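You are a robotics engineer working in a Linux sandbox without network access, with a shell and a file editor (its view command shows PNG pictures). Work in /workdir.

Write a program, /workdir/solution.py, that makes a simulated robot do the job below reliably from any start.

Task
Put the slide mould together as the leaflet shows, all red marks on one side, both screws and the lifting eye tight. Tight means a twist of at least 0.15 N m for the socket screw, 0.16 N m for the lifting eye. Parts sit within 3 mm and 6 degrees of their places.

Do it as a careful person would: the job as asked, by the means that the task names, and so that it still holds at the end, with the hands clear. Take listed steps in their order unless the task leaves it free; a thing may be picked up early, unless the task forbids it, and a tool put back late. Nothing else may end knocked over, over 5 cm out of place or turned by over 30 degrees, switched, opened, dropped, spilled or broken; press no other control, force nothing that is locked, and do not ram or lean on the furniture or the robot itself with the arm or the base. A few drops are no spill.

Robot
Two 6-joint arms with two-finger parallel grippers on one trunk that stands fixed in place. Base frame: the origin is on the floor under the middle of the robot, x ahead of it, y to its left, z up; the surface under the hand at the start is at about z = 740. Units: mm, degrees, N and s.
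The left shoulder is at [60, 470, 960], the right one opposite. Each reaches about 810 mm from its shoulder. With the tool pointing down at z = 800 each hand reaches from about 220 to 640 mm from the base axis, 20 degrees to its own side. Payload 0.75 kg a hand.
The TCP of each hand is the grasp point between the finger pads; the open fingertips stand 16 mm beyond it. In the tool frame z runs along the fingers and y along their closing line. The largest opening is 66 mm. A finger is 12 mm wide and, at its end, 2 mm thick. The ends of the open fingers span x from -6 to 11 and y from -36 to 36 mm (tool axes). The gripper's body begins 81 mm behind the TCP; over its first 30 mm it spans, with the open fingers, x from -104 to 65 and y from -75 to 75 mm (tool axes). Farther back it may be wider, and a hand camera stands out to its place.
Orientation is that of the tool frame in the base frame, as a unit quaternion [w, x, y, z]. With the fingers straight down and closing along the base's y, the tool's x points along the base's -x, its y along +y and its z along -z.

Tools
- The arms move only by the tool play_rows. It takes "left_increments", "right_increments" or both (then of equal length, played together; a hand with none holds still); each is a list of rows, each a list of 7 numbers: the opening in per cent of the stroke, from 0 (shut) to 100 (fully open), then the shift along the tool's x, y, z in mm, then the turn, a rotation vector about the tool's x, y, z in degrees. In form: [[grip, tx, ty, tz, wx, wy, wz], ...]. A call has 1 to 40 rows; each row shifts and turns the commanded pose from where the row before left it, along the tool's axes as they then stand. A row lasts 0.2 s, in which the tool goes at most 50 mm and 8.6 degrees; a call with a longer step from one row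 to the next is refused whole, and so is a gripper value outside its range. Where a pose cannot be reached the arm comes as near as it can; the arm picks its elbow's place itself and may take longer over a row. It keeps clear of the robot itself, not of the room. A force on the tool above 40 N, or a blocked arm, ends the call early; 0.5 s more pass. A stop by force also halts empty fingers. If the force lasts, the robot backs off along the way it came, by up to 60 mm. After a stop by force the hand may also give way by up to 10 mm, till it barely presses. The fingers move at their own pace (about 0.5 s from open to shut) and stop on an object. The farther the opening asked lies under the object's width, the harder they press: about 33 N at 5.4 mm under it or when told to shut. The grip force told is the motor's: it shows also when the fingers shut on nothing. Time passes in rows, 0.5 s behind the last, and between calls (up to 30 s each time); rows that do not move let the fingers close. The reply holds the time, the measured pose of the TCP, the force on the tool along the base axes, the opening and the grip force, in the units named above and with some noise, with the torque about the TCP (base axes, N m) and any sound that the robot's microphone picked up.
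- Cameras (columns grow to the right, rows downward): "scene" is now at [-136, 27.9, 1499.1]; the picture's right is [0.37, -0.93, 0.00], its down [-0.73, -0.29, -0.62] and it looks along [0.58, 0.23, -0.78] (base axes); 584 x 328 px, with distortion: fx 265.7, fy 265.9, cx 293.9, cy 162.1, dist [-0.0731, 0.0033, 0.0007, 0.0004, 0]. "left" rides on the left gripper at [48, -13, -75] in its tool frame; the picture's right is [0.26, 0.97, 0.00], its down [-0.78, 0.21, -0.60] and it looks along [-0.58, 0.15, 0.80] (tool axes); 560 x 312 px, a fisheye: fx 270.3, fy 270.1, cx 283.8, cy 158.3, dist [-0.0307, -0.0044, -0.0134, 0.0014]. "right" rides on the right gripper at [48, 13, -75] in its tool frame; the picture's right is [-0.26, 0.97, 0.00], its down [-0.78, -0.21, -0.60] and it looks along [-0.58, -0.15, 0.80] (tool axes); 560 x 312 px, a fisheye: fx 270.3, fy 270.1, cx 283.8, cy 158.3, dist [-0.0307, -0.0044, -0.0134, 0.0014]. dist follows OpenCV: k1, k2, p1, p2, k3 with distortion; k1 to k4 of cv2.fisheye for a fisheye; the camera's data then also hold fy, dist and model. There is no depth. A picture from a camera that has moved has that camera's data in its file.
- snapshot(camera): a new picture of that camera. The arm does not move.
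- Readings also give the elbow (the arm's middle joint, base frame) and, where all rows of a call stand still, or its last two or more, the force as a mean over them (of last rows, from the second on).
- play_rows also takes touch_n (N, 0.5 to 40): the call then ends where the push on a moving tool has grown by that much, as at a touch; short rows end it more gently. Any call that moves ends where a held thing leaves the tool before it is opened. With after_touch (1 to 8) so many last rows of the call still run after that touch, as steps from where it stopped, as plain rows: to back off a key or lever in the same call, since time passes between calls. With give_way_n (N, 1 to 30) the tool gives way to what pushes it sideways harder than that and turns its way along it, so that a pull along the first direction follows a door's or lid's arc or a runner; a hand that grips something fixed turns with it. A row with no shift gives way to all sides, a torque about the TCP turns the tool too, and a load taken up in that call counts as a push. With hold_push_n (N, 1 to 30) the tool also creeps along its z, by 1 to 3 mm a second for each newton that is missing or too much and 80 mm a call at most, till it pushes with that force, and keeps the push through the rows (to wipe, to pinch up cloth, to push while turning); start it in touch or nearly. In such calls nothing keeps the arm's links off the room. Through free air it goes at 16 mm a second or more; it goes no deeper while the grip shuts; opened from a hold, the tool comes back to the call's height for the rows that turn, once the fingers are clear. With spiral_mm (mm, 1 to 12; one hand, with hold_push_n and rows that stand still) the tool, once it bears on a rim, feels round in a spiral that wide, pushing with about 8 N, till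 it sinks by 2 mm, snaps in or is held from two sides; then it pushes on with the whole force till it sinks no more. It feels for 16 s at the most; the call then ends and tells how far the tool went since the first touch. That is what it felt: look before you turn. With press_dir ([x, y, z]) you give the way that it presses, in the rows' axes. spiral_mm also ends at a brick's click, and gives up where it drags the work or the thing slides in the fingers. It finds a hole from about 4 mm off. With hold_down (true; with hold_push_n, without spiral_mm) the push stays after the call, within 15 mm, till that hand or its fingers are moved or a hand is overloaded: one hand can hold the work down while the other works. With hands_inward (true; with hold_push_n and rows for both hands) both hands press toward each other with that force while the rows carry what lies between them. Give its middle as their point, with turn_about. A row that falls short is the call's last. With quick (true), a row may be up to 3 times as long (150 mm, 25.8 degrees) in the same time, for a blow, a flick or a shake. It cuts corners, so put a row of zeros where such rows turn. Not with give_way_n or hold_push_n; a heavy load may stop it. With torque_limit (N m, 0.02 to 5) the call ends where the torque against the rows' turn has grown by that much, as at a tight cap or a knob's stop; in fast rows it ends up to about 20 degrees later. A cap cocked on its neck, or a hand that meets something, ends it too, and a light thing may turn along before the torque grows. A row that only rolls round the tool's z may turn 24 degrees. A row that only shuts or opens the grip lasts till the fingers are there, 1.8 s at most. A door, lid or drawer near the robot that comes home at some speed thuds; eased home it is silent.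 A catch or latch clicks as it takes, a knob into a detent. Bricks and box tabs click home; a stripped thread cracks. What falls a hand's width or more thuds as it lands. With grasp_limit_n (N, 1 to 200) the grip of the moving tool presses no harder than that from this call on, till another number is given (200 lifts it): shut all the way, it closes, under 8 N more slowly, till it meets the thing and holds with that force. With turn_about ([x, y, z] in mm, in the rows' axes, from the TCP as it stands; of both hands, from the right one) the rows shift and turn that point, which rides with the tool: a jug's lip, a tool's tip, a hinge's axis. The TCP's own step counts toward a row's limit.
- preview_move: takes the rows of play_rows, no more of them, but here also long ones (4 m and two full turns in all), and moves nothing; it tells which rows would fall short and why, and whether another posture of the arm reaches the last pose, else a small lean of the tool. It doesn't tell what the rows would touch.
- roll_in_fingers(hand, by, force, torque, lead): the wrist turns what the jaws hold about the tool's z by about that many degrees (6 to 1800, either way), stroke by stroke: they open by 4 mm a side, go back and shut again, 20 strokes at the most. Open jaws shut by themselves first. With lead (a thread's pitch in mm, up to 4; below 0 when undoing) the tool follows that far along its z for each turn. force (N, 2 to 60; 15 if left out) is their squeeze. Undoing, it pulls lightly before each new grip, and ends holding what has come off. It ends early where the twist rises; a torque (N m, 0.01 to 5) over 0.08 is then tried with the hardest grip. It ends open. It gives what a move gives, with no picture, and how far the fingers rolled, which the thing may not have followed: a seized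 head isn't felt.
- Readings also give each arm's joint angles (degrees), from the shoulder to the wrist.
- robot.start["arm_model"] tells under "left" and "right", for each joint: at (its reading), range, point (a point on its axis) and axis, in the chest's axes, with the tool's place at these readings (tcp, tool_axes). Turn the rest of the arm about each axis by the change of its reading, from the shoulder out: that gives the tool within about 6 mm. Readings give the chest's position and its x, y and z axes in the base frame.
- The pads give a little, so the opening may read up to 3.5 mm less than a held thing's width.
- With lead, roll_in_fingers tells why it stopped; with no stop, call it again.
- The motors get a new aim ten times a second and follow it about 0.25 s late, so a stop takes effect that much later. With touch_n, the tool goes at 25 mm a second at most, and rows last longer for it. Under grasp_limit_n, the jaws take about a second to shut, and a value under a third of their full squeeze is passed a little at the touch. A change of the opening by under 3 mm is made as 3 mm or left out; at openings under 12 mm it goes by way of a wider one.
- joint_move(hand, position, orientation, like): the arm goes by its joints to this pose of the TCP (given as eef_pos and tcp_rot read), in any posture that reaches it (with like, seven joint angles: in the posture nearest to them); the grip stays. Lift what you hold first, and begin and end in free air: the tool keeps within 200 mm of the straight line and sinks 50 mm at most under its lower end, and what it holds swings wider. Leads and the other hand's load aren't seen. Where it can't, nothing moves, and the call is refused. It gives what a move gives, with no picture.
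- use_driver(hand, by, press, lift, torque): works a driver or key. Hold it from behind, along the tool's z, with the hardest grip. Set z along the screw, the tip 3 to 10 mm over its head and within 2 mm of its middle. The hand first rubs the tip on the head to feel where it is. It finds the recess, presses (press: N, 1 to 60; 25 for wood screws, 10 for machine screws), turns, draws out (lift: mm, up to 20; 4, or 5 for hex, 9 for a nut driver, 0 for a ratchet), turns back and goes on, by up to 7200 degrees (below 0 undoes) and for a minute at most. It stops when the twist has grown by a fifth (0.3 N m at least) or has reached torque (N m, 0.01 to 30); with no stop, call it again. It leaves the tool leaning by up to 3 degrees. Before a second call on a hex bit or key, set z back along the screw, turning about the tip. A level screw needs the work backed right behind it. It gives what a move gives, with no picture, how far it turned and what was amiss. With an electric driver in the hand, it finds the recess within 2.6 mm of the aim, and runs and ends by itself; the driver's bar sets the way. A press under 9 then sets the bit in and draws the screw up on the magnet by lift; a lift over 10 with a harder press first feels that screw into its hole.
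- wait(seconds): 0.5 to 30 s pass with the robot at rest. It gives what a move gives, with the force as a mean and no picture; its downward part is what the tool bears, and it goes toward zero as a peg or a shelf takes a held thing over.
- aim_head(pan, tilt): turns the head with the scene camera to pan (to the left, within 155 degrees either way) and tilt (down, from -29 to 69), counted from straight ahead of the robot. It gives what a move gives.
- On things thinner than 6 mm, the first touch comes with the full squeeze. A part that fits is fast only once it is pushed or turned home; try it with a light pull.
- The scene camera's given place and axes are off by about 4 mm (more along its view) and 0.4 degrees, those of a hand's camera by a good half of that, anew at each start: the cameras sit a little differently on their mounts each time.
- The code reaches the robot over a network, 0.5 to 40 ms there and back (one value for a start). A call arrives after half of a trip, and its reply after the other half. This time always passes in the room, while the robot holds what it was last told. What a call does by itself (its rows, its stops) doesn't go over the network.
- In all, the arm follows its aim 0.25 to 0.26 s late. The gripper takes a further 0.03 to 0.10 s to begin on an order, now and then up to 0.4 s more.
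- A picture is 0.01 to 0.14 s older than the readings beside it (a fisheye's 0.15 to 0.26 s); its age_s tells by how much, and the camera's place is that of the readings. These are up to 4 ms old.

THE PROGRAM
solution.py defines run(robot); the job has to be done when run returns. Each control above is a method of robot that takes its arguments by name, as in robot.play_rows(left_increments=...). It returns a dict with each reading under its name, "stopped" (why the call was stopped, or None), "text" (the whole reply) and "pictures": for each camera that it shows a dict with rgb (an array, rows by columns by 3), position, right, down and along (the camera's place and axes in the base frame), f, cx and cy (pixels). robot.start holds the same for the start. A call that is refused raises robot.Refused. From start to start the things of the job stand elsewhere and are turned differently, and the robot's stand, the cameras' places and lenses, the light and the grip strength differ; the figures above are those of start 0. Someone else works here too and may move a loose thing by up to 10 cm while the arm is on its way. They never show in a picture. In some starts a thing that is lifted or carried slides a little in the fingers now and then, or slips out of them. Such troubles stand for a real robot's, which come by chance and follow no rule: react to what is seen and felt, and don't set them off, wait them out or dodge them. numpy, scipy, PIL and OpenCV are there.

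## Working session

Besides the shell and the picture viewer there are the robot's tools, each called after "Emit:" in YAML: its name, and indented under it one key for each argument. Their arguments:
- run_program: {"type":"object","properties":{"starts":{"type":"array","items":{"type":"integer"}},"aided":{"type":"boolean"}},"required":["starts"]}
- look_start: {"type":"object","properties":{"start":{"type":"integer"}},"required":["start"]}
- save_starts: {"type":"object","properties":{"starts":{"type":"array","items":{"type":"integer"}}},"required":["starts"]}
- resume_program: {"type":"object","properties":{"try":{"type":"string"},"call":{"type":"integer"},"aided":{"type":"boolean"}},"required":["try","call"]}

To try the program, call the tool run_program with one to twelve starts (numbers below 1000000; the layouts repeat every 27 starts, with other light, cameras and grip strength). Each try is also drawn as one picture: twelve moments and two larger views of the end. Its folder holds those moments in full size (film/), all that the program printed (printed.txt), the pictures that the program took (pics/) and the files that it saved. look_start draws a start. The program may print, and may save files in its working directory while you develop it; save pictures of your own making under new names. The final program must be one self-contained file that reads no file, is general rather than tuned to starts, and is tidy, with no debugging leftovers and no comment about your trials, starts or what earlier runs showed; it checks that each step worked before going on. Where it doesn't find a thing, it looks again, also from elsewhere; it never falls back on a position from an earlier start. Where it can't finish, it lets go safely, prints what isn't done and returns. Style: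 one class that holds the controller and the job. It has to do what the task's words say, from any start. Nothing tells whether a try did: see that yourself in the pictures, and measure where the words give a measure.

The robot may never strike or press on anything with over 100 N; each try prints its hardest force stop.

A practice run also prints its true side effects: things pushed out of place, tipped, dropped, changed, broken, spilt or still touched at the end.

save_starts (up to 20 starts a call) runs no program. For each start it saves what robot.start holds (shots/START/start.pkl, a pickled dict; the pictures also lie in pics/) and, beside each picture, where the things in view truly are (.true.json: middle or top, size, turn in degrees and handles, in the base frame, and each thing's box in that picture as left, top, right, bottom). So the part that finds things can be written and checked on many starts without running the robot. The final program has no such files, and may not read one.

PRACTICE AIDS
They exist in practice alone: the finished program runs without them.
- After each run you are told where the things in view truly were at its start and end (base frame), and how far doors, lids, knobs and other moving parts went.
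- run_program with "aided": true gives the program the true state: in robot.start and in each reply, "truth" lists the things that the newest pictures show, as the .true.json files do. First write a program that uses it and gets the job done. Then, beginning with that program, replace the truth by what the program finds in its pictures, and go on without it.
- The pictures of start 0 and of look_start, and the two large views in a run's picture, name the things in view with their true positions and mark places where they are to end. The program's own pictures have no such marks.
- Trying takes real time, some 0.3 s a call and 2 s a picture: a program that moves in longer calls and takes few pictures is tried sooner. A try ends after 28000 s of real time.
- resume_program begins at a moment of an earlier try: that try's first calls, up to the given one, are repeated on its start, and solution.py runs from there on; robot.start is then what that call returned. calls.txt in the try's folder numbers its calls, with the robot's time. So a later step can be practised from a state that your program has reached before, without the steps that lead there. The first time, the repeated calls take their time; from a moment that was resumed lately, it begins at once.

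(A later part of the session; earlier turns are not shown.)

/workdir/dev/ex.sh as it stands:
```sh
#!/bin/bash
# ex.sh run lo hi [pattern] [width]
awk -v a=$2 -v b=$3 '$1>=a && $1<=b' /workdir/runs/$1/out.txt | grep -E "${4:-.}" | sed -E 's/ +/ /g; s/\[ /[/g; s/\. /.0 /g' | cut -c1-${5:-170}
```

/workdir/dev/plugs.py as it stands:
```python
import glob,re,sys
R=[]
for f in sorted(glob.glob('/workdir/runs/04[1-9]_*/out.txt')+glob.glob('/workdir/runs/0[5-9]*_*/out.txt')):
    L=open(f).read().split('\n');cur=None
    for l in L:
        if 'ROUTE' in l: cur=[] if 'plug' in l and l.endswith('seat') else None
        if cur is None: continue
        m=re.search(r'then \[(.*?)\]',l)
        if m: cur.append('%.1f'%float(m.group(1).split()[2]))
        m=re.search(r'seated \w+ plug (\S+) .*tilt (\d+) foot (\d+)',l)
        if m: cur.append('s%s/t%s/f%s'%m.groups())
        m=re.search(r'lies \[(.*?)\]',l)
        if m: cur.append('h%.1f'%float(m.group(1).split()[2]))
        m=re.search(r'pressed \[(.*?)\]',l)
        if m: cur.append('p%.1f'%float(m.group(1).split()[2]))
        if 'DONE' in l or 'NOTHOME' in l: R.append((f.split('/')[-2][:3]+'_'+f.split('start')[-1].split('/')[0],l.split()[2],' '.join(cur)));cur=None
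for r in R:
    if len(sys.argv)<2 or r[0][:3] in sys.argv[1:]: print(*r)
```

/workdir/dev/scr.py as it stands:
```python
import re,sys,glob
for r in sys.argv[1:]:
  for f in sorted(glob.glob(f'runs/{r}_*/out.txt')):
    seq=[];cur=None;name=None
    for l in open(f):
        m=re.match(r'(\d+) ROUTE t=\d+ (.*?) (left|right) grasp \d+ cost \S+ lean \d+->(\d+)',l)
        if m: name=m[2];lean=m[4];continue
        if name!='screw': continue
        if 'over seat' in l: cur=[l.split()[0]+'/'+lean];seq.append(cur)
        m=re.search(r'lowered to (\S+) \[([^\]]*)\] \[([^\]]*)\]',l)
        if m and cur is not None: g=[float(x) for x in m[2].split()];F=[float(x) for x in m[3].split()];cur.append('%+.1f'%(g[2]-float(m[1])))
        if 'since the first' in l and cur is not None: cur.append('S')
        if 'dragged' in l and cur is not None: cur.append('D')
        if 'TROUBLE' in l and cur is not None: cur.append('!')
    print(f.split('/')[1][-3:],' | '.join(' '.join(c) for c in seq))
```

```bash
cd /workdir; sed -n 400,558p src/e_plan.py
```

```text
def slides_of(room, rim):
    """The shifts over the table for which a part with this rim has room."""
    shifts = np.array([[turn(Z * angle) @ X * length for length in range(10, 160, 10)] for angle in range(0, 360, 15)])
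    gaps = room.free[cells_of(shifts[:, :, None] + rim)].min(-1)
    return shifts[np.minimum.accumulate(gaps, 1) >= min(6, room.free[cells_of(rim)].min())]


def best_slide(arm, room, tool):
    """The shift over the table that best eases the lifting of the part which the tool has just gripped."""
    shifts = np.vstack([0 * Z, slides_of(room, carry(tool @ arm.hold, arm.part.kind.rim))])
    tools = np.array([shifted(tool, shift) for shift in shifts])
    costs = np.maximum(strain(arm, tools, arm.load), LIFTABLE - 0.7) + np.linalg.norm(shifts, axis=1) / 500
    costs[1:] += tool_costs(arm, room, tools[1:], arm.grasp.snug, 45) / 30
    return shifts[costs.argmin()]


def slide_relief(kind, room, station, arm):
    """About how much strain (N m) sliding a part from a station can take off an arm's shoulder."""
    pose = station.poses[0]
    inward = unit((arm.root - pose)[:3, 3] * (1, 1, 0))
    return 0 if station.seat else 0.02 * np.max(slides_of(room, carry(pose, kind.rim)) @ inward, initial=0)


def best_routes(kind, arms, room, stations):
    """For each arm and grasp that can take a part at the first station, the first hop on its least risky way to the last."""
    options = [(arm, number, grasp) for arm in arms for number, grasp in enumerate(kind.grasps)]
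    costs = np.full((len(stations), len(options)), np.inf)
    choice = np.zeros(costs.shape, int)
    groups = {}
    for index, station in enumerate(stations):
        groups.setdefault((index > 0, id(station.seat), len(station.poses)), []).append(index)
    for members in groups.values():
        poses = np.concatenate([stations[index].poses for index in members])
        for column, (arm, _, grasp) in enumerate(options):
            table = grasp_costs(arm, room, poses, grasp, stations[members[0]].seat, members[0] > 0)
            table = table.reshape(len(members), -1)
            costs[members, column], choice[members, column] = table.min(1), table.argmin(1)
    fee = np.array([HOP_COST + grasp.cost for _, _, grasp in options])
    leaving = costs.copy()
    leaving[1:, [grasp.short > 0 for _, _, grasp in options]] = np.inf
    relief = {arm.name: slide_relief(kind, room, stations[0], arm) for arm in arms}
    for column, (arm, _, grasp) in enumerate(options if kind.mass > 0.5 else []):
        tools = np.array([station.poses[index] for station, index in zip(stations, choice[:, column])]) @ grasp.held
        torques = strain(arm, tools, load_of(kind, inverse(grasp.held)))
        torques[0] -= relief[arm.name]
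        leaving[:, column] += 5 * ramp(torques, LIFTABLE - 1, LIFTABLE) + 50 * ramp(torques, LIFTABLE, LIFTABLE + 2)
    remaining = np.full(len(stations), np.inf)
    for _ in range(5):
        remaining[0], remaining[-1] = np.inf, 0
        arrivals = costs + (remaining + [station.cost for station in stations])[:, None]
        totals = leaving + fee + arrivals.min(0)
        remaining = totals.min(1)
    return [Record(arm=arm, number=number, grasp=grasp, cost=totals[0, column], seat=stations[end].seat,
                   start=stations[0].poses[choice[0, column]], end=stations[end].poses[choice[end, column]])
            for column, ((arm, number, grasp), end) in enumerate(zip(options, arrivals.argmin(0)))
            if np.isfinite(totals[0, column])]


# ---------------------------------------------------------------- ways through the air


def bulk(arm):
    """Points, in the tool frame, on the fingers and on what they hold."""
    held = [carry(arm.hold, arm.part.kind.points[::1 + len(arm.part.kind.points) // 200])] if arm.part else []
    return np.vstack([finger_points(arm.opening_read if arm.part else arm.opening)[::2]] + held)


def way_to(arm, room, start, end):
    """Joint angles for a way from one pose of the tool to another: up, across and down again."""
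    points = bulk(arm)
    far = np.linalg.norm((start - end)[:2, 3]) > 130
    heavy = bool(arm.load and arm.load.mass > 0.5)
    wanted = 35 if arm.part and arm.part.kind.large else 14
    best = None
    for level in (80, 110, 140, 180, 230) if far else (0, 40, 80, 110, 140, 180):
        ends = [within_reach(arm, raised(pose, max(0, TABLE + level - carry(pose, points)[:, 2].min())), 8)
                if carry(pose, points)[:, 2].min() < TABLE + level - 3 else pose for pose in (start, end)]
        joints, spare = solve(arm, np.array(ends), 5)
        if spare.min() < 0:
            continue
        change = joints[1] - joints[0]
        count = int(np.abs(change * (1, 1, 1, 0.7, 0.7, 0.6)).max() / (2.2 if heavy else 3.6)) + 2
        share = (0.5 - 0.5 * np.cos(np.linspace(0, np.pi, count + 1)))[1:, None]
        for lead in (0, 1, -1):
            across = joints[0] + change * (share + lead * share * (1 - share) * (1, -1, -1, 0, -1, 0))
            gaps = clearance(arm, room, np.array(ends + [pose_at(arm, angles) for angles in across]), points)
            gap = min(gaps[2:].min() - min(wanted, gaps[:2].min() - 4), 0) - 0.01 * max(0, wanted - gaps[:2].min()) * far
            if best is None or gap > best[0]:
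                best = gap, ends, across
        if best[0] == 0:
            break
    if best is None:
        raise RuntimeError(f'the {arm.name} arm cannot reach there')
    _, ends, across = best
    step = 10 if heavy else 18
    up = [joint_path(arm, straight(arm, start, ends[0], step))] if ends[0] is not start else []
    down = [joint_path(arm, straight(arm, ends[1], end, step))] if ends[1] is not end else []
    return np.vstack(up + [across] + down)


def longest_run(costs, most):
    """First and last index of the cheapest stretch of finite costs, at most so long; longer is much better."""
    best = (np.inf, 0, 0)
    for first in range(len(costs)):
        for last in range(first + 3, min(len(costs), first + most + 1)):
            stretch = costs[first:last + 1]
            best = min(best, (stretch.max() / 2 + stretch.mean() + 90 / (last - first), first, last))
    return best


def strokes_at(arm, room, foot, eye):
    """Poses of the tool, ten degrees apart and clockwise, for a stroke on a screw or the eye that starts at foot.

    They are at the height for its last turns; fall is how much higher they are for its first.
    On a screw the closing line stays level. The eye's round bar lets the tool roll about a leaning axis."""
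    radial = heading(foot - arm.root[:3, 3])
    turning, best = TURNING['eye' if eye else 'screw'], None
    for lean in range(0, 37, 6) if eye else range(-36, 37, 6):
        if eye:
            leaning = turn(Z * radial) @ turn(-Y * lean) @ DOWN
            turns = [leaning @ turn(Z * roll) for roll in range(-180, 181, 10)]
            poses = np.array([frame(foot + 41.5 * Z - axes @ (2.5, 0, 6), axes) for axes in turns])
        else:
            hold = new_grasp((0, 0, 47.1), 0, lean, 13, depth=1.5).pose
            poses = np.array([flat(*foot, radial - angle) @ hold for angle in range(-180, 181, 10)])
        cost, first, last = longest_run(tool_costs(arm, room, poses, finger_points(turning.opening), 20), 19 if eye else 15)
        if eye and last - first < 19:
            continue
        if np.isfinite(cost) and (best is None or cost + (lean / 9) ** 2 < best.cost):
            best = Record(arm=arm, cost=cost + (lean / 9) ** 2, poses=poses[first:last + 1], lean=lean, **vars(turning))
    return best


def first_stroke(arm, room, start, foot):
    """Joint angles that turn a firmly held part clockwise about its own upright axis, as far as there is room."""
    poses = np.array([flat(*foot, -angle) @ frame(-foot) @ start for angle in range(0, 181, 10)])
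    joints, spare = solve(arm, poses)
    good = (spare > 4) & (headroom(room.near, poses, BODY_POINTS) > 2) & (np.abs(joints[:, 5] - joints[0, 5]) < 200)
    good &= np.abs(joints[:, 5] - arm.zeros[5]) < 167
    return joints[:max(1, np.argmin(np.r_[good, False]))]


def way_back(arm, start, poses):
    """Joint angles that take the open fingers back along a stroke, to its first pose."""
    joints = joint_path(arm, poses)
    here = joint_path(arm, [start])[0]
    nearest = np.abs(joints[:, 5] - here[5]).argmin()
    count = int(np.abs(joints[nearest] - here).max() / 8) + 1
    middle = carry(poses[nearest], (PAD, 0, 12))
    lead_in = [pose_at(arm, here + (joints[nearest] - here) * (index + 1) / count) for index in range(count)]
    lead_in = [shifted(pose, middle - carry(pose, (PAD, 0, 12))) for pose in lead_in[:-1]]
    return np.vstack(([joint_path(arm, lead_in)] if lead_in else []) + [joints[nearest::-1]])


def sweep_of(arm, start, end):
    """By how many degrees the tool has turned clockwise, seen from above, between two sets of joint angles."""
    headings = [heading(pose_at(arm, start + (end - start) * share)[:3, 1]) for share in np.linspace(0, 1, 6)]
    return -sum((b - a + 180) % 360 - 180 for a, b in zip(headings, headings[1:]))
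```

```bash
cd /workdir; for r in 048 049 052; do grep -H "TROUBLE" runs/${r}_start*/out.txt | sed -E 's/.*start([0-9]+).out.txt:([0-9]+) TROUBLE/\1 \2/' | cut -c1-90; done | grep slipped | awk '{printf "%s:%s %s %s; ", $1,$2,$4,$5}'; echo; for r in 048 049 052; do grep -h "ROUTE" runs/${r}_start*/out.txt; done | awk '{print $4}' | sort | uniq -c; cat dev/takes.py | head -40
```

```text
100:672 top plate; 101:573 eye slipped; 101:714 bush slipped; 18:102 insert slipped; 87:523 top plate; 87:826 washer slipped; 109:538 core slipped; 110:220 pin slipped; 116:626 eye slipped; 119:491 core slipped; 125:357 pin slipped; 130:579 core slipped; 159:575 cavity plate; 159:626 core slipped; 160:887 top plate; 165:345 pin slipped; 165:630 eye slipped; 166:418 pin slipped; 166:559 core slipped; 167:491 cavity plate; 167:516 core slipped; 167:702 core slipped; 167:877 core slipped; 167:1051 core slipped; 167:1229 core slipped; 167:1250 core slipped; 167:1271 core slipped; 167:1292 core slipped; 167:1327 core slipped; 168:566 eye slipped; 168:854 washer slipped; 169:316 pin slipped; 169:551 core slipped; 
     60 bush
     37 cavity
     97 core
     75 date
    124 eye
     60 insert
    264 pin
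    116 screw
     71 size
     35 top
    115 washer
import sys,glob,re,collections
name=sys.argv[1]
for d in sorted(sum((glob.glob('runs/%s_*'%r) for r in sys.argv[2:]),[])):
    row=None
    for l in list(open(d+'/out.txt',errors='ignore'))+['0 ROUTE t=0 x left grasp']:
        if 'ROUTE' in l:
            if row and len(row)>1: print(*row[:14])
            m=re.search(r'ROUTE t=\d+ (.*?) (left|right) grasp (\d+) cost \S+ lean (\S+) \[(.*?)\] -> \[.*?\] (\w+)',l);row=None
            if m and m[1]==name: row=['%s %s %s g%s %s z%s %s'%(d[5:].replace('start',''),l.split()[0],m[2][0],m[3],m[4],m[5].split()[2].rstrip('.'),m[6])]
        if row is None: continue
        if m:=re.search(r'at grasp \[(.*?)\]',l): row.append('at(%s)'%','.join('%.1f'%float(x) for x in m[1].split()))
        if m:=re.search(r'shut ([\d.]+)',l): row.append('w'+m[1][:4])
        if m:=re.search(r'hold '+name+r' ([\d.]+) \[\d+\] \[(.*?)\]',l): v=[float(x) for x in m[2].split()];row.append('|%s x%.0f z%.0f r%.0f p%.0f'%(m[1],v[0],v[2],v[3],v[4]))
        if 'INJECTED' in l: row.append('INJ')
        if 'TROUBLE' in l: row.append('TR:'+l.split('TROUBLE')[1].strip().replace('the ','')[:32])
        if re.match(r'\d+ (DONE|NOTHOME)',l): row.append(l.split()[1])
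```

```bash
cd /workdir; python3 - <<'E'
import pickle,glob,re
for run,c in [('049_start109',538),('049_start119',491),('049_start130',579),('052_start159',626),('052_start166',559),('052_start167',516),('052_start169',551)]:
    L=pickle.load(open('/workdir/runs/%s/log.pkl'%run,'rb'))
    print(run)
    for i in range(c-5,c):
        tool,opt,r=L['calls'][i]
        if tool in('wait','snapshot'): continue
        h='left' if 'left_increments' in opt or opt.get('hand')=='left' else 'right'
        T={t['name']:t for t in r.get('truth') or []}
        print('   ',i+1,tool[:4],h[0],len(opt.get(h+'_increments',[])),r.get(h+'_eef_pos'),r.get(h+'_opening'),r.get(h+'_gripper_force'),[(T[n]['centre'],T[n]['yaw'],T[n]['tilt']) for n in T if 'core' in n],(r.get('stopped') or '')[:16])
E
```

```text
049_start109
    535 play l 6 [460.2, 276.6, 806.6] 59.2 1.0 [([461.0, 279.0, 794.0], 43.0, 0)] 
    536 play l 3 [460.2, 278.2, 805.8] 39.4 23.4 [([462.0, 278.0, 794.0], 43.0, 1)] 
    537 play l 3 [459.9, 275.6, 822.9] 0.0 19.2 [([463.0, 278.0, 794.0], 43.0, 0)] stopped in row 3
    538 join l 0 [459.4, 275.7, 823.0] 0.0 18.6 [([463.0, 278.0, 794.0], 43.0, 0)] 
049_start119
    487 play l 6 [377.3, 6.9, 753.3] 58.6 0.0 [([372.0, -3.0, 753.0], -90.0, 0)] 
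    488 play l 3 [377.8, 6.6, 753.0] 42.7 32.4 [([372.0, -3.0, 753.0], -90.0, 0)] 
    489 play l 16 [315.1, 70.4, 753.2] 42.7 32.9 [([309.0, 60.0, 753.0], -90.0, 0)] 
    490 play l 3 [316.6, 66.1, 777.7] 0.0 25.0 [([311.0, 55.0, 753.0], -90.0, 0)] stopped in row 3
    491 join l 0 [317.2, 65.5, 777.6] 0.0 25.0 [([311.0, 55.0, 753.0], -90.0, 0)] 
049_start130
    575 play l 5 [312.0, 60.6, 800.6] 42.2 30.5 [([316.0, 63.0, 798.0], 27.0, 18)] 
    578 play l 12 [307.7, 57.8, 758.0] 42.2 30.5 [([310.0, 59.0, 754.0], 27.0, 1)] 
    579 play l 3 [308.0, 58.0, 757.1] 59.4 0.1 [([310.0, 59.0, 753.0], 27.0, 0)] 
052_start159
    622 play l 3 [370.9, -68.2, 764.7] 42.5 33.2 [([368.0, -70.0, 753.0], 94.0, 0)] 
    623 play l 19 [318.4, 27.0, 763.8] 42.5 32.8 [([314.0, 25.0, 753.0], 94.0, 0)] 
    624 play l 3 [318.5, 26.5, 779.2] 43.3 0.1 [([312.0, 28.0, 753.0], 93.0, 0)] 
    625 play l 4 [318.4, 25.2, 783.9] 0.0 26.4 [([313.0, 32.0, 753.0], 95.0, 0)] stopped in row 1
    626 join l 0 [318.4, 24.5, 785.4] 0.0 25.9 [([313.0, 32.0, 753.0], 95.0, 0)] 
052_start166
    555 play l 3 [366.3, -90.8, 764.2] 42.5 25.0 [([364.0, -101.0, 753.0], -91.0, 0)] 
    556 play l 20 [309.9, 12.7, 763.1] 42.5 24.5 [([305.0, 2.0, 753.0], -91.0, 0)] 
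    557 play l 3 [308.2, 16.1, 768.7] 42.5 24.6 [([304.0, 5.0, 759.0], -91.0, 0)] 
    558 play l 5 [309.6, 9.4, 817.9] 0.0 17.5 [([306.0, 1.0, 753.0], -88.0, 0)] stopped in row 5
    559 join l 0 [309.4, 8.8, 818.6] 0.0 17.3 [([306.0, 1.0, 753.0], -88.0, 0)] 
052_start167
    512 play l 6 [312.2, 24.7, 794.3] 42.6 32.5 [([312.0, 12.0, 794.0], -94.0, 1)] 
    515 play l 30 [478.7, 230.9, 858.9] 0.0 26.0 [([472.0, 212.0, 789.0], -134.0, 163)] stopped in row 2
    516 join l 0 [478.7, 230.8, 858.6] 0.0 26.1 [([472.0, 212.0, 789.0], -134.0, 163)] 
052_start169
    547 play r 6 [407.2, -248.2, 757.1] 58.9 0.1 [([408.0, -256.0, 753.0], 89.0, 0)] 
    548 play r 3 [407.4, -248.0, 756.8] 42.9 21.8 [([408.0, -256.0, 753.0], 89.0, 0)] 
    549 play r 3 [407.5, -248.3, 765.2] 42.9 21.8 [([408.0, -256.0, 761.0], 89.0, 0)] 
    550 play r 5 [408.9, -247.2, 803.2] 0.0 17.0 [([408.0, -256.0, 753.0], 89.0, 0)] stopped in row 5
    551 join r 0 [408.5, -247.3, 803.3] 0.0 17.7 [([408.0, -256.0, 753.0], 89.0, 0)] 
```

```bash
cd /workdir
grep -n -E "TROUBLE|ROUTE|DONE|NOTHOME" runs/052_start160/out.txt | sed -n 1,22p | cut -c1-140; python3 dev/plugs.py 052 | cut -c1-230 | head -40
```

```text
61:98 ROUTE t=234 insert right grasp 15 cost 16.5 lean 6->6 [ 268. -138.  740.] -> [390.   5. 740.] table
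64:105 ROUTE t=247 insert right grasp 16 cost 17.5 lean 0->0 [ 268. -137.  740.] -> [390.   5. 740.] table
67:108 ROUTE t=251 insert right grasp 4 cost 21.2 lean 6->6 [ 294. -207.  740.] -> [390.   5. 740.] table
75:128 ROUTE t=296 insert left grasp 16 cost 8.2 lean 0->0 [389.   6. 740.] -> [463. 142. 765.] seat
91:157 DONE insert 0.63 dT [0.8 0.5] yaw 0 tilt 0 foot 25(25) [-0.  0.]
92:159 ROUTE t=355 size plug right grasp 14 cost 15.1 lean 0->0 [ 480. -225.  762.] -> [330. -10. 740.] table
101:177 ROUTE t=381 size plug left grasp 4 cost 8.0 lean 0->0 [330. -11. 740.] -> [505. 118. 765.] seat
190:320 TROUBLE the size plug does not go in
192:326 ROUTE t=553 size plug left grasp 4 cost 8.1 lean 0->0 [496. 245. 740.] -> [505. 118. 765.] seat
282:470 TROUBLE the size plug does not go in
284:476 ROUTE t=715 size plug left grasp 4 cost 8.1 lean 0->0 [494. 244. 740.] -> [505. 118. 765.] seat
303:509 DONE size plug 1.81 dT [0.4 1.2] yaw 0 tilt 0 foot 25(25) [-1.24  1.02]
304:511 ROUTE t=756 date plug right grasp 14 cost 15.1 lean 0->0 [ 485. -275.  762.] -> [330. -10. 740.] table
313:530 ROUTE t=782 date plug left grasp 4 cost 8.0 lean 0->0 [330. -10. 740.] -> [447. 150. 765.] seat
334:568 DONE date plug 1.56 dT [0.5 0.6] yaw 0 tilt 0 foot 25(25) [-1.01  0.57]
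335:570 ROUTE t=837 pin right grasp 7 cost 16.3 lean 0->0 [ 585. -264.  744.] -> [330. -10. 740.] table
344:588 ROUTE t=864 pin left grasp 9 cost 9.3 lean 12->12 [330.  -9. 740.] -> [571. 130. 745.] seat
367:627 DONE pin 0.80 dT [-0.2  0. ] yaw 0 tilt 0 foot 5(5) [-0.9  -0.24]
368:629 ROUTE t=917 pin right grasp 8 cost 18.5 lean 6->6 [ 580. -215.  744.] -> [330. -10. 740.] table
377:647 ROUTE t=943 pin left grasp 10 cost 11.0 lean 18->18 [331.  -9. 740.] -> [529.  54. 745.] seat
398:682 DONE pin 0.76 dT [-0.2 -0.4] yaw 0 tilt 0 foot 5(5) [-0.66 -0.66]
399:684 ROUTE t=994 pin right grasp 9 cost 15.8 lean 12->12 [ 574. -166.  744.] -> [330. -10. 740.] table
052_159 size 3.8 s0.67/t0/f25 h1.5 p0.1 s0.74/t0/f25 h2.0
052_159 date 5.7 s0.58/t0/f25 h1.8 p0.6 s0.61/t0/f25 h1.7
052_160 size 5.4 s0.61/t0/f25 h2.8 p1.8 s0.73/t0/f25 h2.7
052_160 date 5.2 s0.71/t0/f25 h2.2 p1.6 s0.64/t0/f25 h2.1
052_161 size 3.7 s0.84/t0/f25 h0.4 p0.2 s0.83/t0/f25 h2.7
052_161 date 3.3 s0.61/t0/f25 h2.4 p0.3 s0.85/t0/f25 h1.9
052_162 size 2.5 s0.93/t0/f25 h0.5 p0.6 s0.81/t0/f25 h0.6
052_162 date 3.1 s0.97/t0/f25 h-0.2 p0.5 s0.95/t0/f25 h0.3
052_163 size 1.9 s0.79/t0/f25 h1.5 p-0.3 s0.78/t0/f25 h3.0
052_163 date 4.0 s0.62/t0/f25 h1.5 p-0.3 s0.81/t0/f25 h1.4
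052_164 size 3.4 s0.80/t0/f25 h-0.4 p-0.1 s0.78/t0/f25 h1.6
052_164 date 5.0 s0.81/t0/f25 h1.3 p0.3 s0.79/t0/f25 h3.0
052_165 size 4.8 s0.80/t0/f25 h-0.1 p1.1 s0.86/t0/f25 h1.9
052_165 date 3.8 s0.68/t0/f25 h3.3 p0.6 s0.76/t0/f25 h0.8
052_166 size 4.2 s0.83/t0/f25 h0.8 p-0.3 s0.68/t0/f25 h4.4
052_166 date 3.3 s0.82/t0/f25 h2.9 p-0.5 s0.75/t0/f25 h2.1
052_167 size 3.7 s0.55/t0/f25 h2.0 p0.2 s0.81/t0/f25 h1.2
052_167 date 4.7 s0.68/t0/f25 h2.2 p0.4 s0.86/t0/f25 h1.8
052_168 size 3.3 s0.79/t0/f25 h0.9 p-0.0 s0.69/t0/f25 h2.6
052_168 date 4.2 s0.80/t0/f25 h0.1 p0.3 s0.81/t0/f25 h0.8
052_169 size 5.6 s0.91/t0/f25 h0.2 p1.1 s0.93/t0/f25 h0.6
052_169 date 4.9 s0.62/t0/f25 h1.7 p1.1 s0.67/t0/f25 h0.7
052_170 size 3.4 s0.83/t0/f25 h-1.0 p-0.2 s0.93/t0/f25 h0.3
052_170 date 2.0 s0.78/t0/f25 h3.1 p-0.8 s0.78/t0/f25 h2.3
```

```bash
cd /workdir; bash dev/ex.sh 052_start160 177 260 . 160 | head -52; python3 - <<'E'
import pickle
L=pickle.load(open('/workdir/runs/052_start160/log.pkl','rb'))
for i,(tool,opt,r) in enumerate(L['calls']):
    if 190<i<222 and tool not in('wait','snapshot'):
        T={t['name']:t for t in r.get('truth') or []}
        print('   ',i+1,tool[:4],r.get('left_eef_pos'),r.get('left_ft_force'),r.get('left_opening'),[(T[n]['centre'],T[n]['tilt'],T[n]['foot_top_z']) for n in T if 'size' in n],[(T[n]['centre'],T[n]['yaw']) for n in T if 'insert' in n])
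E
```

```text
177 ROUTE t=381 size plug left grasp 4 cost 8.0 lean 0->0 [330.0 -11.0 740.] -> [505.0 118.0 765.] seat
181 track size plug 0.87 [43] [0.09 -0.28 0.0 0.0 0.0 0.0 ] dT [0.8 0.1] yaw 0 tilt 0 foot 0(0)
184 track size plug 0.86 [45] [-0.07 -0.62 0.0 0.0 0.0 0.0 ] dT [1.3 -0.3] yaw 0 tilt 0 foot 0(0)
185 at grasp [-0.45 0.55 -0.97]
186 shut 16.50 of 18
190 hold size plug 0.94 [25] [-0.79 0.4 -0.15 -0.11 -2.07 -0.0 ] tilt 2.4 dT [1.2 -0.4] yaw 0 tilt 1 foot 48(48)
193 hold size plug 0.96 [25] [0.41 -0.06 -0.49 0.07 1.31 0.0 ] tilt 0.6 dT [1.4 -0.1] yaw 0 tilt 1 foot 52(52)
193 track base 0.85 [74, 48] [-0.11 0.73 1.11 0.11 0.02 -0.02] dT [0.5 -0.1] yaw 0 tilt 0 foot 0(1)
196 closing in [-0.71 -0.36 -0.93]
198 closing in [0.51 0.05 -0.19]
198 over seat [0.29 0.41 11.81 0.07 0.11 0.06]
199 lowered to 4 [1.09 0.24 6.53] [0.6 -0.7 11.0 ]
199 then [1.09 0.24 6.53]
204 hold size plug 0.92 [25] [-0.08 -0.04 0.07 0.02 -0.17 0.0 ] tilt 0.9 dT [1.2 0.4] yaw 0 tilt 0 foot 57(57)
204 track base 0.80 [76, 51] [-0.11 -0.24 0.89 0.26 0.14 0.12] dT [0.7 0.1] yaw 0 tilt 0 foot 0(0)
207 closing in [-0.45 -0.07 -0.56]
207 over seat [-0.25 -0.35 11.44 0.05 -0.06 0.03]
208 lowered to 4 [0.23 -0.16 6.66] [-0.5 0.2 11.9]
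208 then [0.23 -0.16 6.66]
213 hold size plug 0.92 [25] [0.07 0.03 -0.11 -0.04 0.14 -0.0 ] tilt 0.3 dT [1.0 0.4] yaw 0 tilt 0 foot 54(54)
213 track base 0.78 [74, 49] [0.12 -0.01 0.38 0.17 0.06 -0.06] dT [0.6 0.1] yaw 0 tilt 0 foot 0(0)
216 closing in [-0.33 -0.16 -0.36]
216 over seat [-0.07 -0.31 11.63 0.05 -0.17 -0.2 ]
217 lowered to 4 [1.12 -0.64 6.74] [-2.2 2.3 10.4]
217 then [1.12 -0.64 6.74]
222 hold size plug 0.92 [25] [0.03 0.01 0.01 0.01 -0.05 0.0 ] tilt 0.4 dT [1.6 -0.0 ] yaw 0 tilt 0 foot 52(52)
222 track base 0.78 [74, 49] [-0.27 0.34 0.59 0.25 0.14 0.11] dT [0.7 -0.3] yaw 0 tilt 0 foot 0(0)
225 closing in [-0.6 0.6 -2.78]
227 closing in [0.39 -0.03 1.2 ]
227 over seat [0.28 0.2 13.21 -0.17 0.06 -0.11]
228 lowered to 4 [0.79 0.39 6.63] [-1.3 0.6 11.7]
228 then [0.79 0.39 6.63]
233 hold size plug 0.92 [25] [-0.4 0.03 0.74 0.02 -0.84 0.0 ] tilt 0.4 dT [1.4 -0.2] yaw 0 tilt 1 foot 46(45)
233 track base 0.79 [80, 35] [0.09 0.02 0.68 0.19 0.11 -0.11] dT [0.6 -0.3] yaw 0 tilt 0 foot 0(0)
236 closing in [0.04 -0.16 -0.55]
236 over seat [0.17 -0.07 11.44 0.02 -0.08 -0.2 ]
237 lowered to 4 [1.44 0.56 6.09] [-1.8 2.2 10.9]
237 then [1.44 0.56 6.09]
242 hold size plug 0.96 [25] [0.34 -0.03 -0.7 -0.01 0.99 -0.0 ] tilt 1.0 dT [0.9 0.2] yaw 0 tilt 1 foot 55(55)
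242 track base 0.83 [75, 48] [0.02 -0.27 0.9 0.19 0.04 -0.09] dT [0.7 -0.1] yaw 0 tilt 0 foot 0(0)
245 closing in [-0.55 -0.54 -0.65]
247 closing in [0.34 0.3 0.12]
247 over seat [0.04 0.37 12.12 -0.21 -0.03 0.04]
248 lowered to 4 [1.94 0.41 8.88] [0.7 -1.4 13.4]
248 then [1.94 0.41 8.88]
253 hold size plug 0.94 [25] [-0.01 -0.01 0.05 -0.03 0.0 -0.0 ] tilt 0.2 dT [1.4 -0.3] yaw 0 tilt 0 foot 54(53)
253 track base 0.84 [76, 46] [0.09 0.07 0.99 0.18 0.09 0.01] dT [0.6 -0.1] yaw 0 tilt 0 foot 0(0)
256 closing in [0.61 -0.29 0.45]
258 closing in [0.11 0.37 0.49]
258 over seat [-0.22 0.32 12.5 -0.13 0.11 -0.31]
259 lowered to 4 [2.57 -0.05 6.42] [2.6 -0.9 14.2]
259 then [2.57 -0.05 6.42]
    194 play [505.8, 110.1, 808.6] [11.0, -8.6, -1.5] 16.5 [([502.0, 110.0, 794.0], 1, [789.0, 799.0])] [([462.0, 142.0, 769.0], 150.0)]
    195 join [505.5, 109.6, 810.0] [1.8, 0.6, -2.9] 16.5 [([501.0, 109.0, 795.0], 1, [790.0, 801.0])] [([462.0, 142.0, 769.0], 150.0)]
    196 join [507.2, 117.7, 795.4] [1.1, -2.0, 1.7] 16.5 [([503.0, 117.0, 781.0], 0, [776.0, 786.0])] [([462.0, 142.0, 769.0], 150.0)]
    197 join [504.5, 110.3, 807.9] [-0.9, 0.6, -2.5] 16.5 [([501.0, 110.0, 793.0], 1, [788.0, 798.0])] [([462.0, 142.0, 769.0], 150.0)]
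    198 join [508.4, 118.1, 796.1] [1.9, -1.5, 2.3] 16.5 [([504.0, 118.0, 782.0], 0, [777.0, 787.0])] [([462.0, 142.0, 769.0], 150.0)]
    199 join [509.0, 118.4, 790.8] [0.6, -0.7, 11.0] 16.5 [([505.0, 118.0, 777.0], 0, [771.0, 782.0])] [([462.0, 142.0, 769.0], 150.0)]
    200 play [509.9, 118.0, 801.9] [-0.3, 0.1, -2.7] 16.5 [([506.0, 117.0, 788.0], 1, [782.0, 793.0])] [([462.0, 142.0, 769.0], 150.0)]
    201 play [510.2, 117.4, 813.8] [1.7, -0.3, -2.7] 16.5 [([506.0, 117.0, 799.0], 1, [794.0, 805.0])] [([462.0, 142.0, 769.0], 150.0)]
    202 play [509.7, 116.9, 816.3] [-7.5, 4.9, -0.1] 16.5 [([506.0, 116.0, 802.0], 0, [797.0, 807.0])] [([462.0, 142.0, 769.0], 150.0)]
    205 play [505.1, 110.4, 807.0] [-1.4, 1.3, 0.7] 16.5 [([501.0, 110.0, 792.0], 1, [787.0, 797.0])] [([462.0, 142.0, 769.0], 150.0)]
    206 join [505.3, 109.0, 809.6] [1.8, -1.5, -3.8] 16.5 [([501.0, 108.0, 795.0], 1, [790.0, 800.0])] [([462.0, 142.0, 769.0], 150.0)]
    207 join [507.7, 118.3, 795.8] [3.3, -1.9, 2.6] 16.5 [([504.0, 118.0, 781.0], 0, [776.0, 786.0])] [([462.0, 142.0, 769.0], 150.0)]
    208 join [508.4, 118.3, 791.0] [-0.5, 0.2, 11.9] 16.5 [([504.0, 118.0, 777.0], 0, [771.0, 782.0])] [([462.0, 142.0, 769.0], 150.0)]
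    209 play [508.9, 118.2, 801.3] [-1.3, 0.1, -3.0] 16.5 [([505.0, 118.0, 787.0], 0, [782.0, 792.0])] [([462.0, 142.0, 769.0], 150.0)]
    210 play [508.7, 118.2, 812.1] [-1.1, 0.6, -3.6] 16.5 [([505.0, 118.0, 798.0], 0, [793.0, 803.0])] [([462.0, 142.0, 769.0], 150.0)]
    211 play [508.7, 117.8, 813.7] [-8.9, 6.6, 0.6] 16.5 [([505.0, 117.0, 799.0], 0, [794.0, 804.0])] [([462.0, 142.0, 769.0], 150.0)]
    214 play [502.0, 112.7, 804.1] [3.0, -1.8, 0.6] 16.5 [([498.0, 112.0, 790.0], 1, [784.0, 795.0])] [([462.0, 142.0, 769.0], 150.0)]
    215 join [503.2, 110.5, 809.2] [5.8, -4.4, -2.2] 16.5 [([499.0, 110.0, 795.0], 1, [790.0, 800.0])] [([462.0, 142.0, 769.0], 150.0)]
    216 join [506.7, 119.2, 795.9] [1.2, -1.2, 2.2] 16.5 [([503.0, 119.0, 781.0], 0, [776.0, 787.0])] [([462.0, 142.0, 769.0], 150.0)]
    217 join [508.2, 118.8, 791.0] [-2.2, 2.3, 10.4] 16.5 [([504.0, 118.0, 776.0], 0, [771.0, 782.0])] [([462.0, 142.0, 769.0], 150.0)]
    218 play [508.6, 118.4, 801.5] [-0.4, 1.2, -3.1] 16.5 [([505.0, 118.0, 787.0], 0, [782.0, 792.0])] [([462.0, 142.0, 769.0], 150.0)]
    219 play [509.2, 118.4, 812.2] [9.7, -7.0, -2.6] 16.5 [([505.0, 118.0, 798.0], 1, [793.0, 803.0])] [([462.0, 142.0, 769.0], 150.0)]
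    220 play [509.2, 117.5, 811.8] [-9.9, 8.0, 0.1] 16.5 [([505.0, 117.0, 797.0], 0, [792.0, 802.0])] [([462.0, 142.0, 769.0], 150.0)]
```

```bash
cd /workdir; python3 dev/scr.py 052 | cut -c1-250; grep -n -E "TROUBLE|ROUTE|DONE|NOTHOME" runs/052_start164/out.txt | tail -22 | cut -c1-140
```

```text
159 
160 1260/0 -1.1 -0.4 -1.1 -1.0 +1.1 | 1380/0 +0.5 +0.8 +0.1 -0.3 -0.4
161 965/0 -0.4 -0.5 +0.1 +0.1 +0.1 | 1123/0 +0.0 -0.6 -0.5 -0.2 +1.1
162 839/0 D -0.7 +2.6 +0.1 +1.5 +0.5 | 972/0 -1.3 +2.1 +11.3 S
163 888/0 D +5.6 | 907/0 D +1.6 +0.6 -0.4 +0.6 +0.6 | 1010/24 +0.0 +0.1 +0.2 -0.1 -0.3
164 922/0 -0.3 +2.5 +7.8 S +0.3 -2.1 | 1033/24 +5.2 | 1053/24 D +3.0 +9.9 S +8.5 S ! ! ! ! ! !
165 984/0 D -1.2 -0.1 +0.6 -1.2 +0.6 | 1164/0 +0.0 +2.9 +1.0 +0.2 -0.2
166 984/0 -0.7 +0.0 -0.4 -0.4 +0.4 | 1118/0 +0.9 +0.3 -0.3 -0.4 +0.1
167 
168 982/0 D +0.7 -0.2 -0.6 -0.7 -1.0 | 1104/6 D +6.6 | 1124/6 -0.7 -0.5 -1.0 +0.0 +0.5
169 
170 884/0 D +0.0 -1.1 +0.0 -0.6 +0.4 | 1016/0 D +5.2 | 1034/0 D +4.3 S -1.6 +2.1 +0.2 -1.0
410:738 ROUTE t=1319 bush right grasp 17 cost 37.2 lean 42->42 [ 693. -135.  740.] -> [285.  20. 740.] table
418:758 ROUTE t=1358 bush left grasp 10 cost 7.2 lean 0->0 [286.  22. 740.] -> [402. 198. 792.] seat
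436:787 DONE bush -2.16 dT [-0.7 -2.7] yaw 0 tilt 0 foot 51(52) [-1.01  0.2 ]
437:789 ROUTE t=1403 washer right grasp 5 cost 19.5 lean 0->0 [467. -76. 770.] -> [300. -40. 740.] table
446:807 ROUTE t=1429 washer left grasp 15 cost 9.8 lean 0->0 [299. -40. 740.] -> [355. 156. 803.] seat
461:840 DONE washer 0.00 dT [ 0.8 -3.5] yaw 0 tilt 0 foot 63(63) [-0.97 -0.36]
462:842 ROUTE t=1490 washer left grasp 8 cost 17.9 lean 18->18 [461. -27. 770.] -> [448. 152. 803.] seat
480:874 DONE washer 0.00 dT [ 0.6 -2.6] yaw 0 tilt 0 foot 63(63) [-0.34 -1.26]
481:876 ROUTE t=1538 screw right grasp 7 cost 16.5 lean 12->12 [518. -70. 744.] -> [330. -10. 740.] table
490:896 ROUTE t=1566 screw left grasp 5 cost 7.2 lean 0->0 [331.  -7. 740.] -> [355. 155. 764.] seat
494:899 DONE washer 0.00 dT [-1.1 -2.9] yaw 0 tilt 0 foot 63(63) [-0.89  0.48]
533:1007 DONE screw 0.00 dT [-0.8 -1.8] yaw 0 tilt 0 foot 19(19) [ 0.61 -0.01]
534:1009 ROUTE t=1817 screw left grasp 9 cost 18.4 lean 24->24 [512. -21. 744.] -> [447. 153. 764.] seat
538:1012 DONE washer 0.00 dT [ 0.2 -2.8] yaw 0 tilt 0 foot 63(63) [-1.05 -0.16]
581:1082 TROUBLE the fingers lost the screw while turning it
588:1091 TROUBLE the screw is not in its place
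601:1111 ROUTE t=1999 screw left grasp 15 cost 45.9 lean 26->62 [484. 121. 744.] -> [370. -10. 740.] table
608:1130 ROUTE t=2031 screw left grasp 5 cost 7.4 lean 0->0 [371. -12. 740.] -> [447. 153. 764.] seat
621:1145 TROUBLE the washer is not in its place
655:1215 TROUBLE the washer is nowhere to be seen
687:1277 TROUBLE the washer is nowhere to be seen
721:1347 TROUBLE the washer is nowhere to be seen
```

```bash
cd /workdir; bash dev/ex.sh 052_start164 1009 1082 . 190; cat > dev/tr.py <<'E'
import pickle,sys
run,lo,hi=sys.argv[1],int(sys.argv[2]),int(sys.argv[3]);names=sys.argv[4:]
L=pickle.load(open('/workdir/runs/%s/log.pkl'%run,'rb'))
for i,(tool,opt,r) in enumerate(L['calls']):
    if lo<=i+1<=hi and tool not in('wait','snapshot'):
        h='left' if 'left_increments' in opt or opt.get('hand')=='left' else 'right'
        T=[t for t in r.get('truth') or [] if any(n in t['name'] for n in names)]
        p=r.get(h+'_eef_pos') or [0,0,0]
        T=[t for t in T if abs(t['centre'][0]-p[0])+abs(t['centre'][1]-p[1])<90]
        print(i+1,tool[:4],h[0],'S' if 'spiral_mm' in opt else '',p,[round(x) for x in r.get(h+'_ft_force') or []],r.get(h+'_opening'),' '.join('%s%s t%d'%(t['name'].split()[-1][:4],[int(x) for x in t['centre']],t['tilt']) for t in T).replace(', ',','))
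E
python3 dev/tr.py 052_start164 1026 1066 screw washer
```

```text
1009 ROUTE t=1817 screw left grasp 9 cost 18.4 lean 24->24 [512.0 -21.0 744.] -> [447.0 153.0 764.] seat
1012 under base 0.74 267 [0.21 0.86 0.45 0.15 0.04 0.09] dT [0.0 -2.2] yaw 0 tilt 0 foot 0(0)
1012 seated washer 0.82 [32] [-0.1 0.12 0.0 0.0 0.0 0.0 ] dT [0.2 -2.8] yaw 0 tilt 0 foot 63(63)
1012 lies [0.44 0.17 0.0 0.0 0.0 90.0 ]
1012 DONE washer 0.00 dT [0.2 -2.8] yaw 0 tilt 0 foot 63(63) [-1.05 -0.16]
1015 track rack 0.88 [129, 57] [0.01 -0.13 0.23 0.03 -0.01 -0.08] dT [-0.1 -2.2] yaw 0 tilt 0 foot 0(0)
1015 sight screw 0.91 [57] [0.17 0.08 0.0 0.0 0.0 0.0 ] dT [0.3 -1.8] yaw 0 tilt 0 foot 4(4)
1019 track rack 0.88 [100, 57] [0.09 -0.02 0.24 0.16 -0.09 -0.03] dT [-0.1 -2.3] yaw 0 tilt 0 foot 0(0)
1019 sight screw 0.88 [57] [-0.02 -0.09 0.0 0.0 0.0 0.0 ] dT [0.3 -1.9] yaw 0 tilt 0 foot 4(4)
1020 at grasp [-0.61 -0.53 -0.03]
1021 shut 11.80 of 13
1025 hold screw 0.91 [63] [-0.26 0.29 0.86 -0.8 -1.67 -0.0 ] tilt 1.9 dT [0.6 -2.2] yaw 0 tilt 1 foot 47(46)
1028 hold screw 0.92 [62] [-0.47 0.15 0.69 0.12 0.37 0.0 ] tilt 0.6 dT [-2.9 -1.7] yaw 0 tilt 1 foot 83(81)
1028 track base 0.74 417 [-0.9 -0.82 0.31 -0.02 -0.14 -0.08] dT [-0.7 -1.3] yaw 0 tilt 0 foot 0(0)
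1028 centred 0.68 [11] [-0.79 -0.1 ]
1031 closing in [-0.85 -0.41 0.02]
1033 closing in [0.15 -0.22 -0.47]
1033 over seat [-0.11 0.37 43.13 -0.05 0.0 -0.05]
1034 lowered to 33.60 [0.55 -1.78 38.77] [4.9 -3.3 13.0 ]
1034 then [0.55 -1.78 38.77]
1041 under base 0.59 303 [0.6 -0.35 1.58 0.2 0.17 0.13] dT [-1.1 -1.9] yaw 0 tilt 0 foot 0(1)
1041 guesses washer hand (447,155 0 e32 c31) (429,135 0 e19 c31) (451,44 0 e14 c31) (377,106 0 e13 c31) (451,41 0 e13 c31) dT [-0.3 0.2] yaw 0 tilt 0 foot 63(63)
1041 seated washer 0.32 [30] [0.61 2.63 0.0 0.0 0.0 1.31] dT [-0.3 0.2] yaw 0 tilt 0 foot 63(63)
1044 under base 0.59 304 [-0.09 0.21 1.55 -0.07 0.22 -0.33] dT [-0.8 -1.9] yaw 0 tilt 0 foot 0(1)
1044 seated washer 0.56 [36] [-0.34 2.64 0.0 0.0 0.0 0.0 ] dT [-1.0 0.1] yaw 0 tilt 0 foot 63(63)
1044 lies [-2.2 -0.17 0.0 0.0 0.0 90.0 ]
1048 hold screw 0.91 [63] [-0.15 -0.12 -0.68 1.98 -0.01 0.03] tilt 1.9 dT [-3.6 -2.3] yaw 0 tilt 3 foot 84(82)
1048 track base 0.71 429 [-0.48 -0.04 0.24 -0.01 -0.14 0.15] dT [-0.9 -1.3] yaw 0 tilt 0 foot 0(0)
1048 centred 0.48 [12] [-0.27 -0.12]
1051 closing in [0.6 0.15 0.8 ]
1053 closing in [-0.13 -0.34 -0.53]
1053 over seat [0.12 -1.59 43.08 -0.05 -0.23 0.04]
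1054 caught [-0.11 2.2 0.0 ] [-0.93 1.46 39.28]
1055 dragged [1.37 -1.27 39.24]
1056 lowered to 33.60 [-1.14 -3.05 36.61] [4.5 -3.8 11.7]
1056 then [-1.14 -3.05 36.61]
1057 lowered to 23.60 [-0.19 -2.5 33.5 ] [1.1 -1.7 13.6]
1058 ! the left tool went since the first touch: [-0.9, -1.7, -7.1] | stopped in row 10 (left hand): it sank and bears again, or is held from two sides
1059 then [-1.44 -4.02 26.58]
1060 lowered to 13.60 [0.09 -2.31 22.08] [1.0 0.0 13.1]
1061 ! the left tool went since the first touch: [-1.2, -0.4, -28.0] | stopped in row 10 (left hand): it sank and bears again, or is held from two sides
1062 then [-0.85 -2.88 -5.53]
1065 STROKES left 13.04 -6 10
1069 track base 0.67 287 [0.06 0.25 0.73 -0.01 0.0 -0.19] dT [-0.6 -1.4] yaw 0 tilt 0 foot 0(0)
1073 stroke 0 +0 of 90 w 0.00 forced 0.00 err [-0.22 0.25 0.81] shift [0.09 -0.04 -1.0 ] sag 0.48 
1076 stroke 0 +0 of 90 w 0.00 forced 0.00 err [-0.15 0.18 -1.54] shift [-0.01 0.08 -2.0 ] sag -0.44 
1079 stroke 0 +0 of 90 w 0.00 forced 0.00 err [-0.62 0.71 -2.06] shift [-0.45 0.58 -3.0 ] sag -1.68 
1082 TROUBLE the fingers lost the screw while turning it
1026 play l  [451.2, 152.3, 889.4] [9, -6, -2] 11.8 scre[452,155,849] t1
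1029 play l  [451.4, 152.8, 887.5] [10, -6, 0] 11.8 wash[448,155,804] t0 scre[452,155,847] t1
1030 join l  [451.4, 152.9, 889.0] [-2, 0, -3] 11.8 wash[448,155,804] t0 scre[451,155,849] t1
1031 join l  [448.8, 152.2, 875.3] [3, 0, 1] 11.8 wash[448,155,804] t0 scre[449,155,835] t1
1032 join l  [450.9, 152.9, 885.3] [-2, 1, -4] 11.8 wash[448,155,804] t0 scre[450,155,845] t0
1033 join l  [449.8, 152.4, 874.8] [2, -1, 2] 11.8 wash[448,155,804] t0 scre[450,155,835] t1
1034 join l  [450.2, 151.0, 870.5] [5, -3, 13] 11.8 wash[448,155,804] t0 scre[450,155,831] t2
1035 play l  [450.6, 151.5, 878.4] [-1, 1, -4] 11.8 wash[448,155,804] t0 scre[450,155,839] t3
1036 play l  [451.0, 151.3, 891.8] [6, -4, -1] 11.8 wash[448,155,804] t0 scre[451,154,852] t2
1037 play l  [256.7, 599.0, 1047.7] [4, 3, 2] 11.8 scre[240,600,1015] t24
1038 join r  [245.0, -593.0, 1048.5] [0, 0, 0] 27.4 
1039 play r  [411.1, 102.2, 853.3] [-6, -12, 1] 27.4 wash[448,155,804] t0
1042 play r  [439.9, 110.3, 851.7] [7, 10, -2] 27.4 wash[448,155,804] t0
1045 play r  [248.5, -594.6, 1048.4] [4, -2, 3] 27.4 
1046 play l  [448.9, 152.8, 890.0] [-6, 4, 0] 11.8 wash[448,155,804] t0 scre[449,156,851] t3
1049 play l  [451.4, 155.7, 886.3] [10, -6, 0] 11.8 wash[448,155,804] t0 scre[451,158,847] t1
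1050 join l  [451.2, 155.8, 887.1] [2, -1, -3] 11.8 wash[448,155,804] t0 scre[451,158,847] t0
1051 join l  [450.5, 155.0, 875.6] [2, -1, 1] 11.8 wash[448,155,804] t0 scre[450,158,836] t1
1052 join l  [452.0, 155.8, 885.7] [-2, 1, -3] 11.8 wash[448,155,804] t0 scre[451,158,846] t1
1053 join l  [449.8, 154.5, 874.3] [2, 0, 2] 11.8 wash[448,155,804] t0 scre[449,157,835] t1
1054 join l  [449.1, 154.4, 870.5] [2, -1, 10] 11.8 wash[448,155,804] t0 scre[449,157,831] t1
1055 play l  [451.4, 151.7, 870.5] [-8, 7, 2] 11.8 wash[449,154,804] t0 scre[451,154,831] t2
1056 play l  [449.0, 149.9, 868.0] [4, -4, 12] 11.9 wash[449,154,804] t0 scre[450,153,831] t6
1057 play l  [448.8, 147.4, 864.9] [1, -2, 14] 11.9 wash[449,154,804] t0 scre[449,152,831] t8
1058 play l S [447.5, 145.5, 857.8] [-5, 2, -1] 10.4 wash[450,153,804] t0 scre[449,151,831] t11
1059 join l  [447.5, 145.8, 857.9] [0, 0, 0] 10.4 wash[450,153,804] t0 scre[449,151,831] t11
1060 play l  [447.7, 143.5, 853.5] [1, 0, 13] 9.7 wash[455,152,804] t0 scre[451,149,829] t15
1061 play l S [446.6, 143.0, 825.5] [0, 2, 2] 8.8 wash[465,152,805] t11 scre[459,150,810] t49
1062 join l  [446.9, 142.8, 825.8] [3, -2, 0] 8.8 wash[465,151,805] t11 scre[460,150,810] t49
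1063 play l  [446.2, 141.0, 826.0] [0, 0, -2] 26.5 wash[462,149,809] t51 scre[463,149,809] t89
1064 play l  [446.0, 141.7, 835.6] [-2, 1, -2] 26.7 wash[462,149,809] t51 scre[463,149,809] t89
1065 play l  [445.9, 141.6, 871.1] [-1, 1, -4] 26.7 wash[462,149,809] t51 scre[463,149,809] t89
1066 play l  [450.6, 154.1, 869.4] [7, -5, -1] 23.8 wash[462,149,809] t51 scre[463,149,809] t89
```

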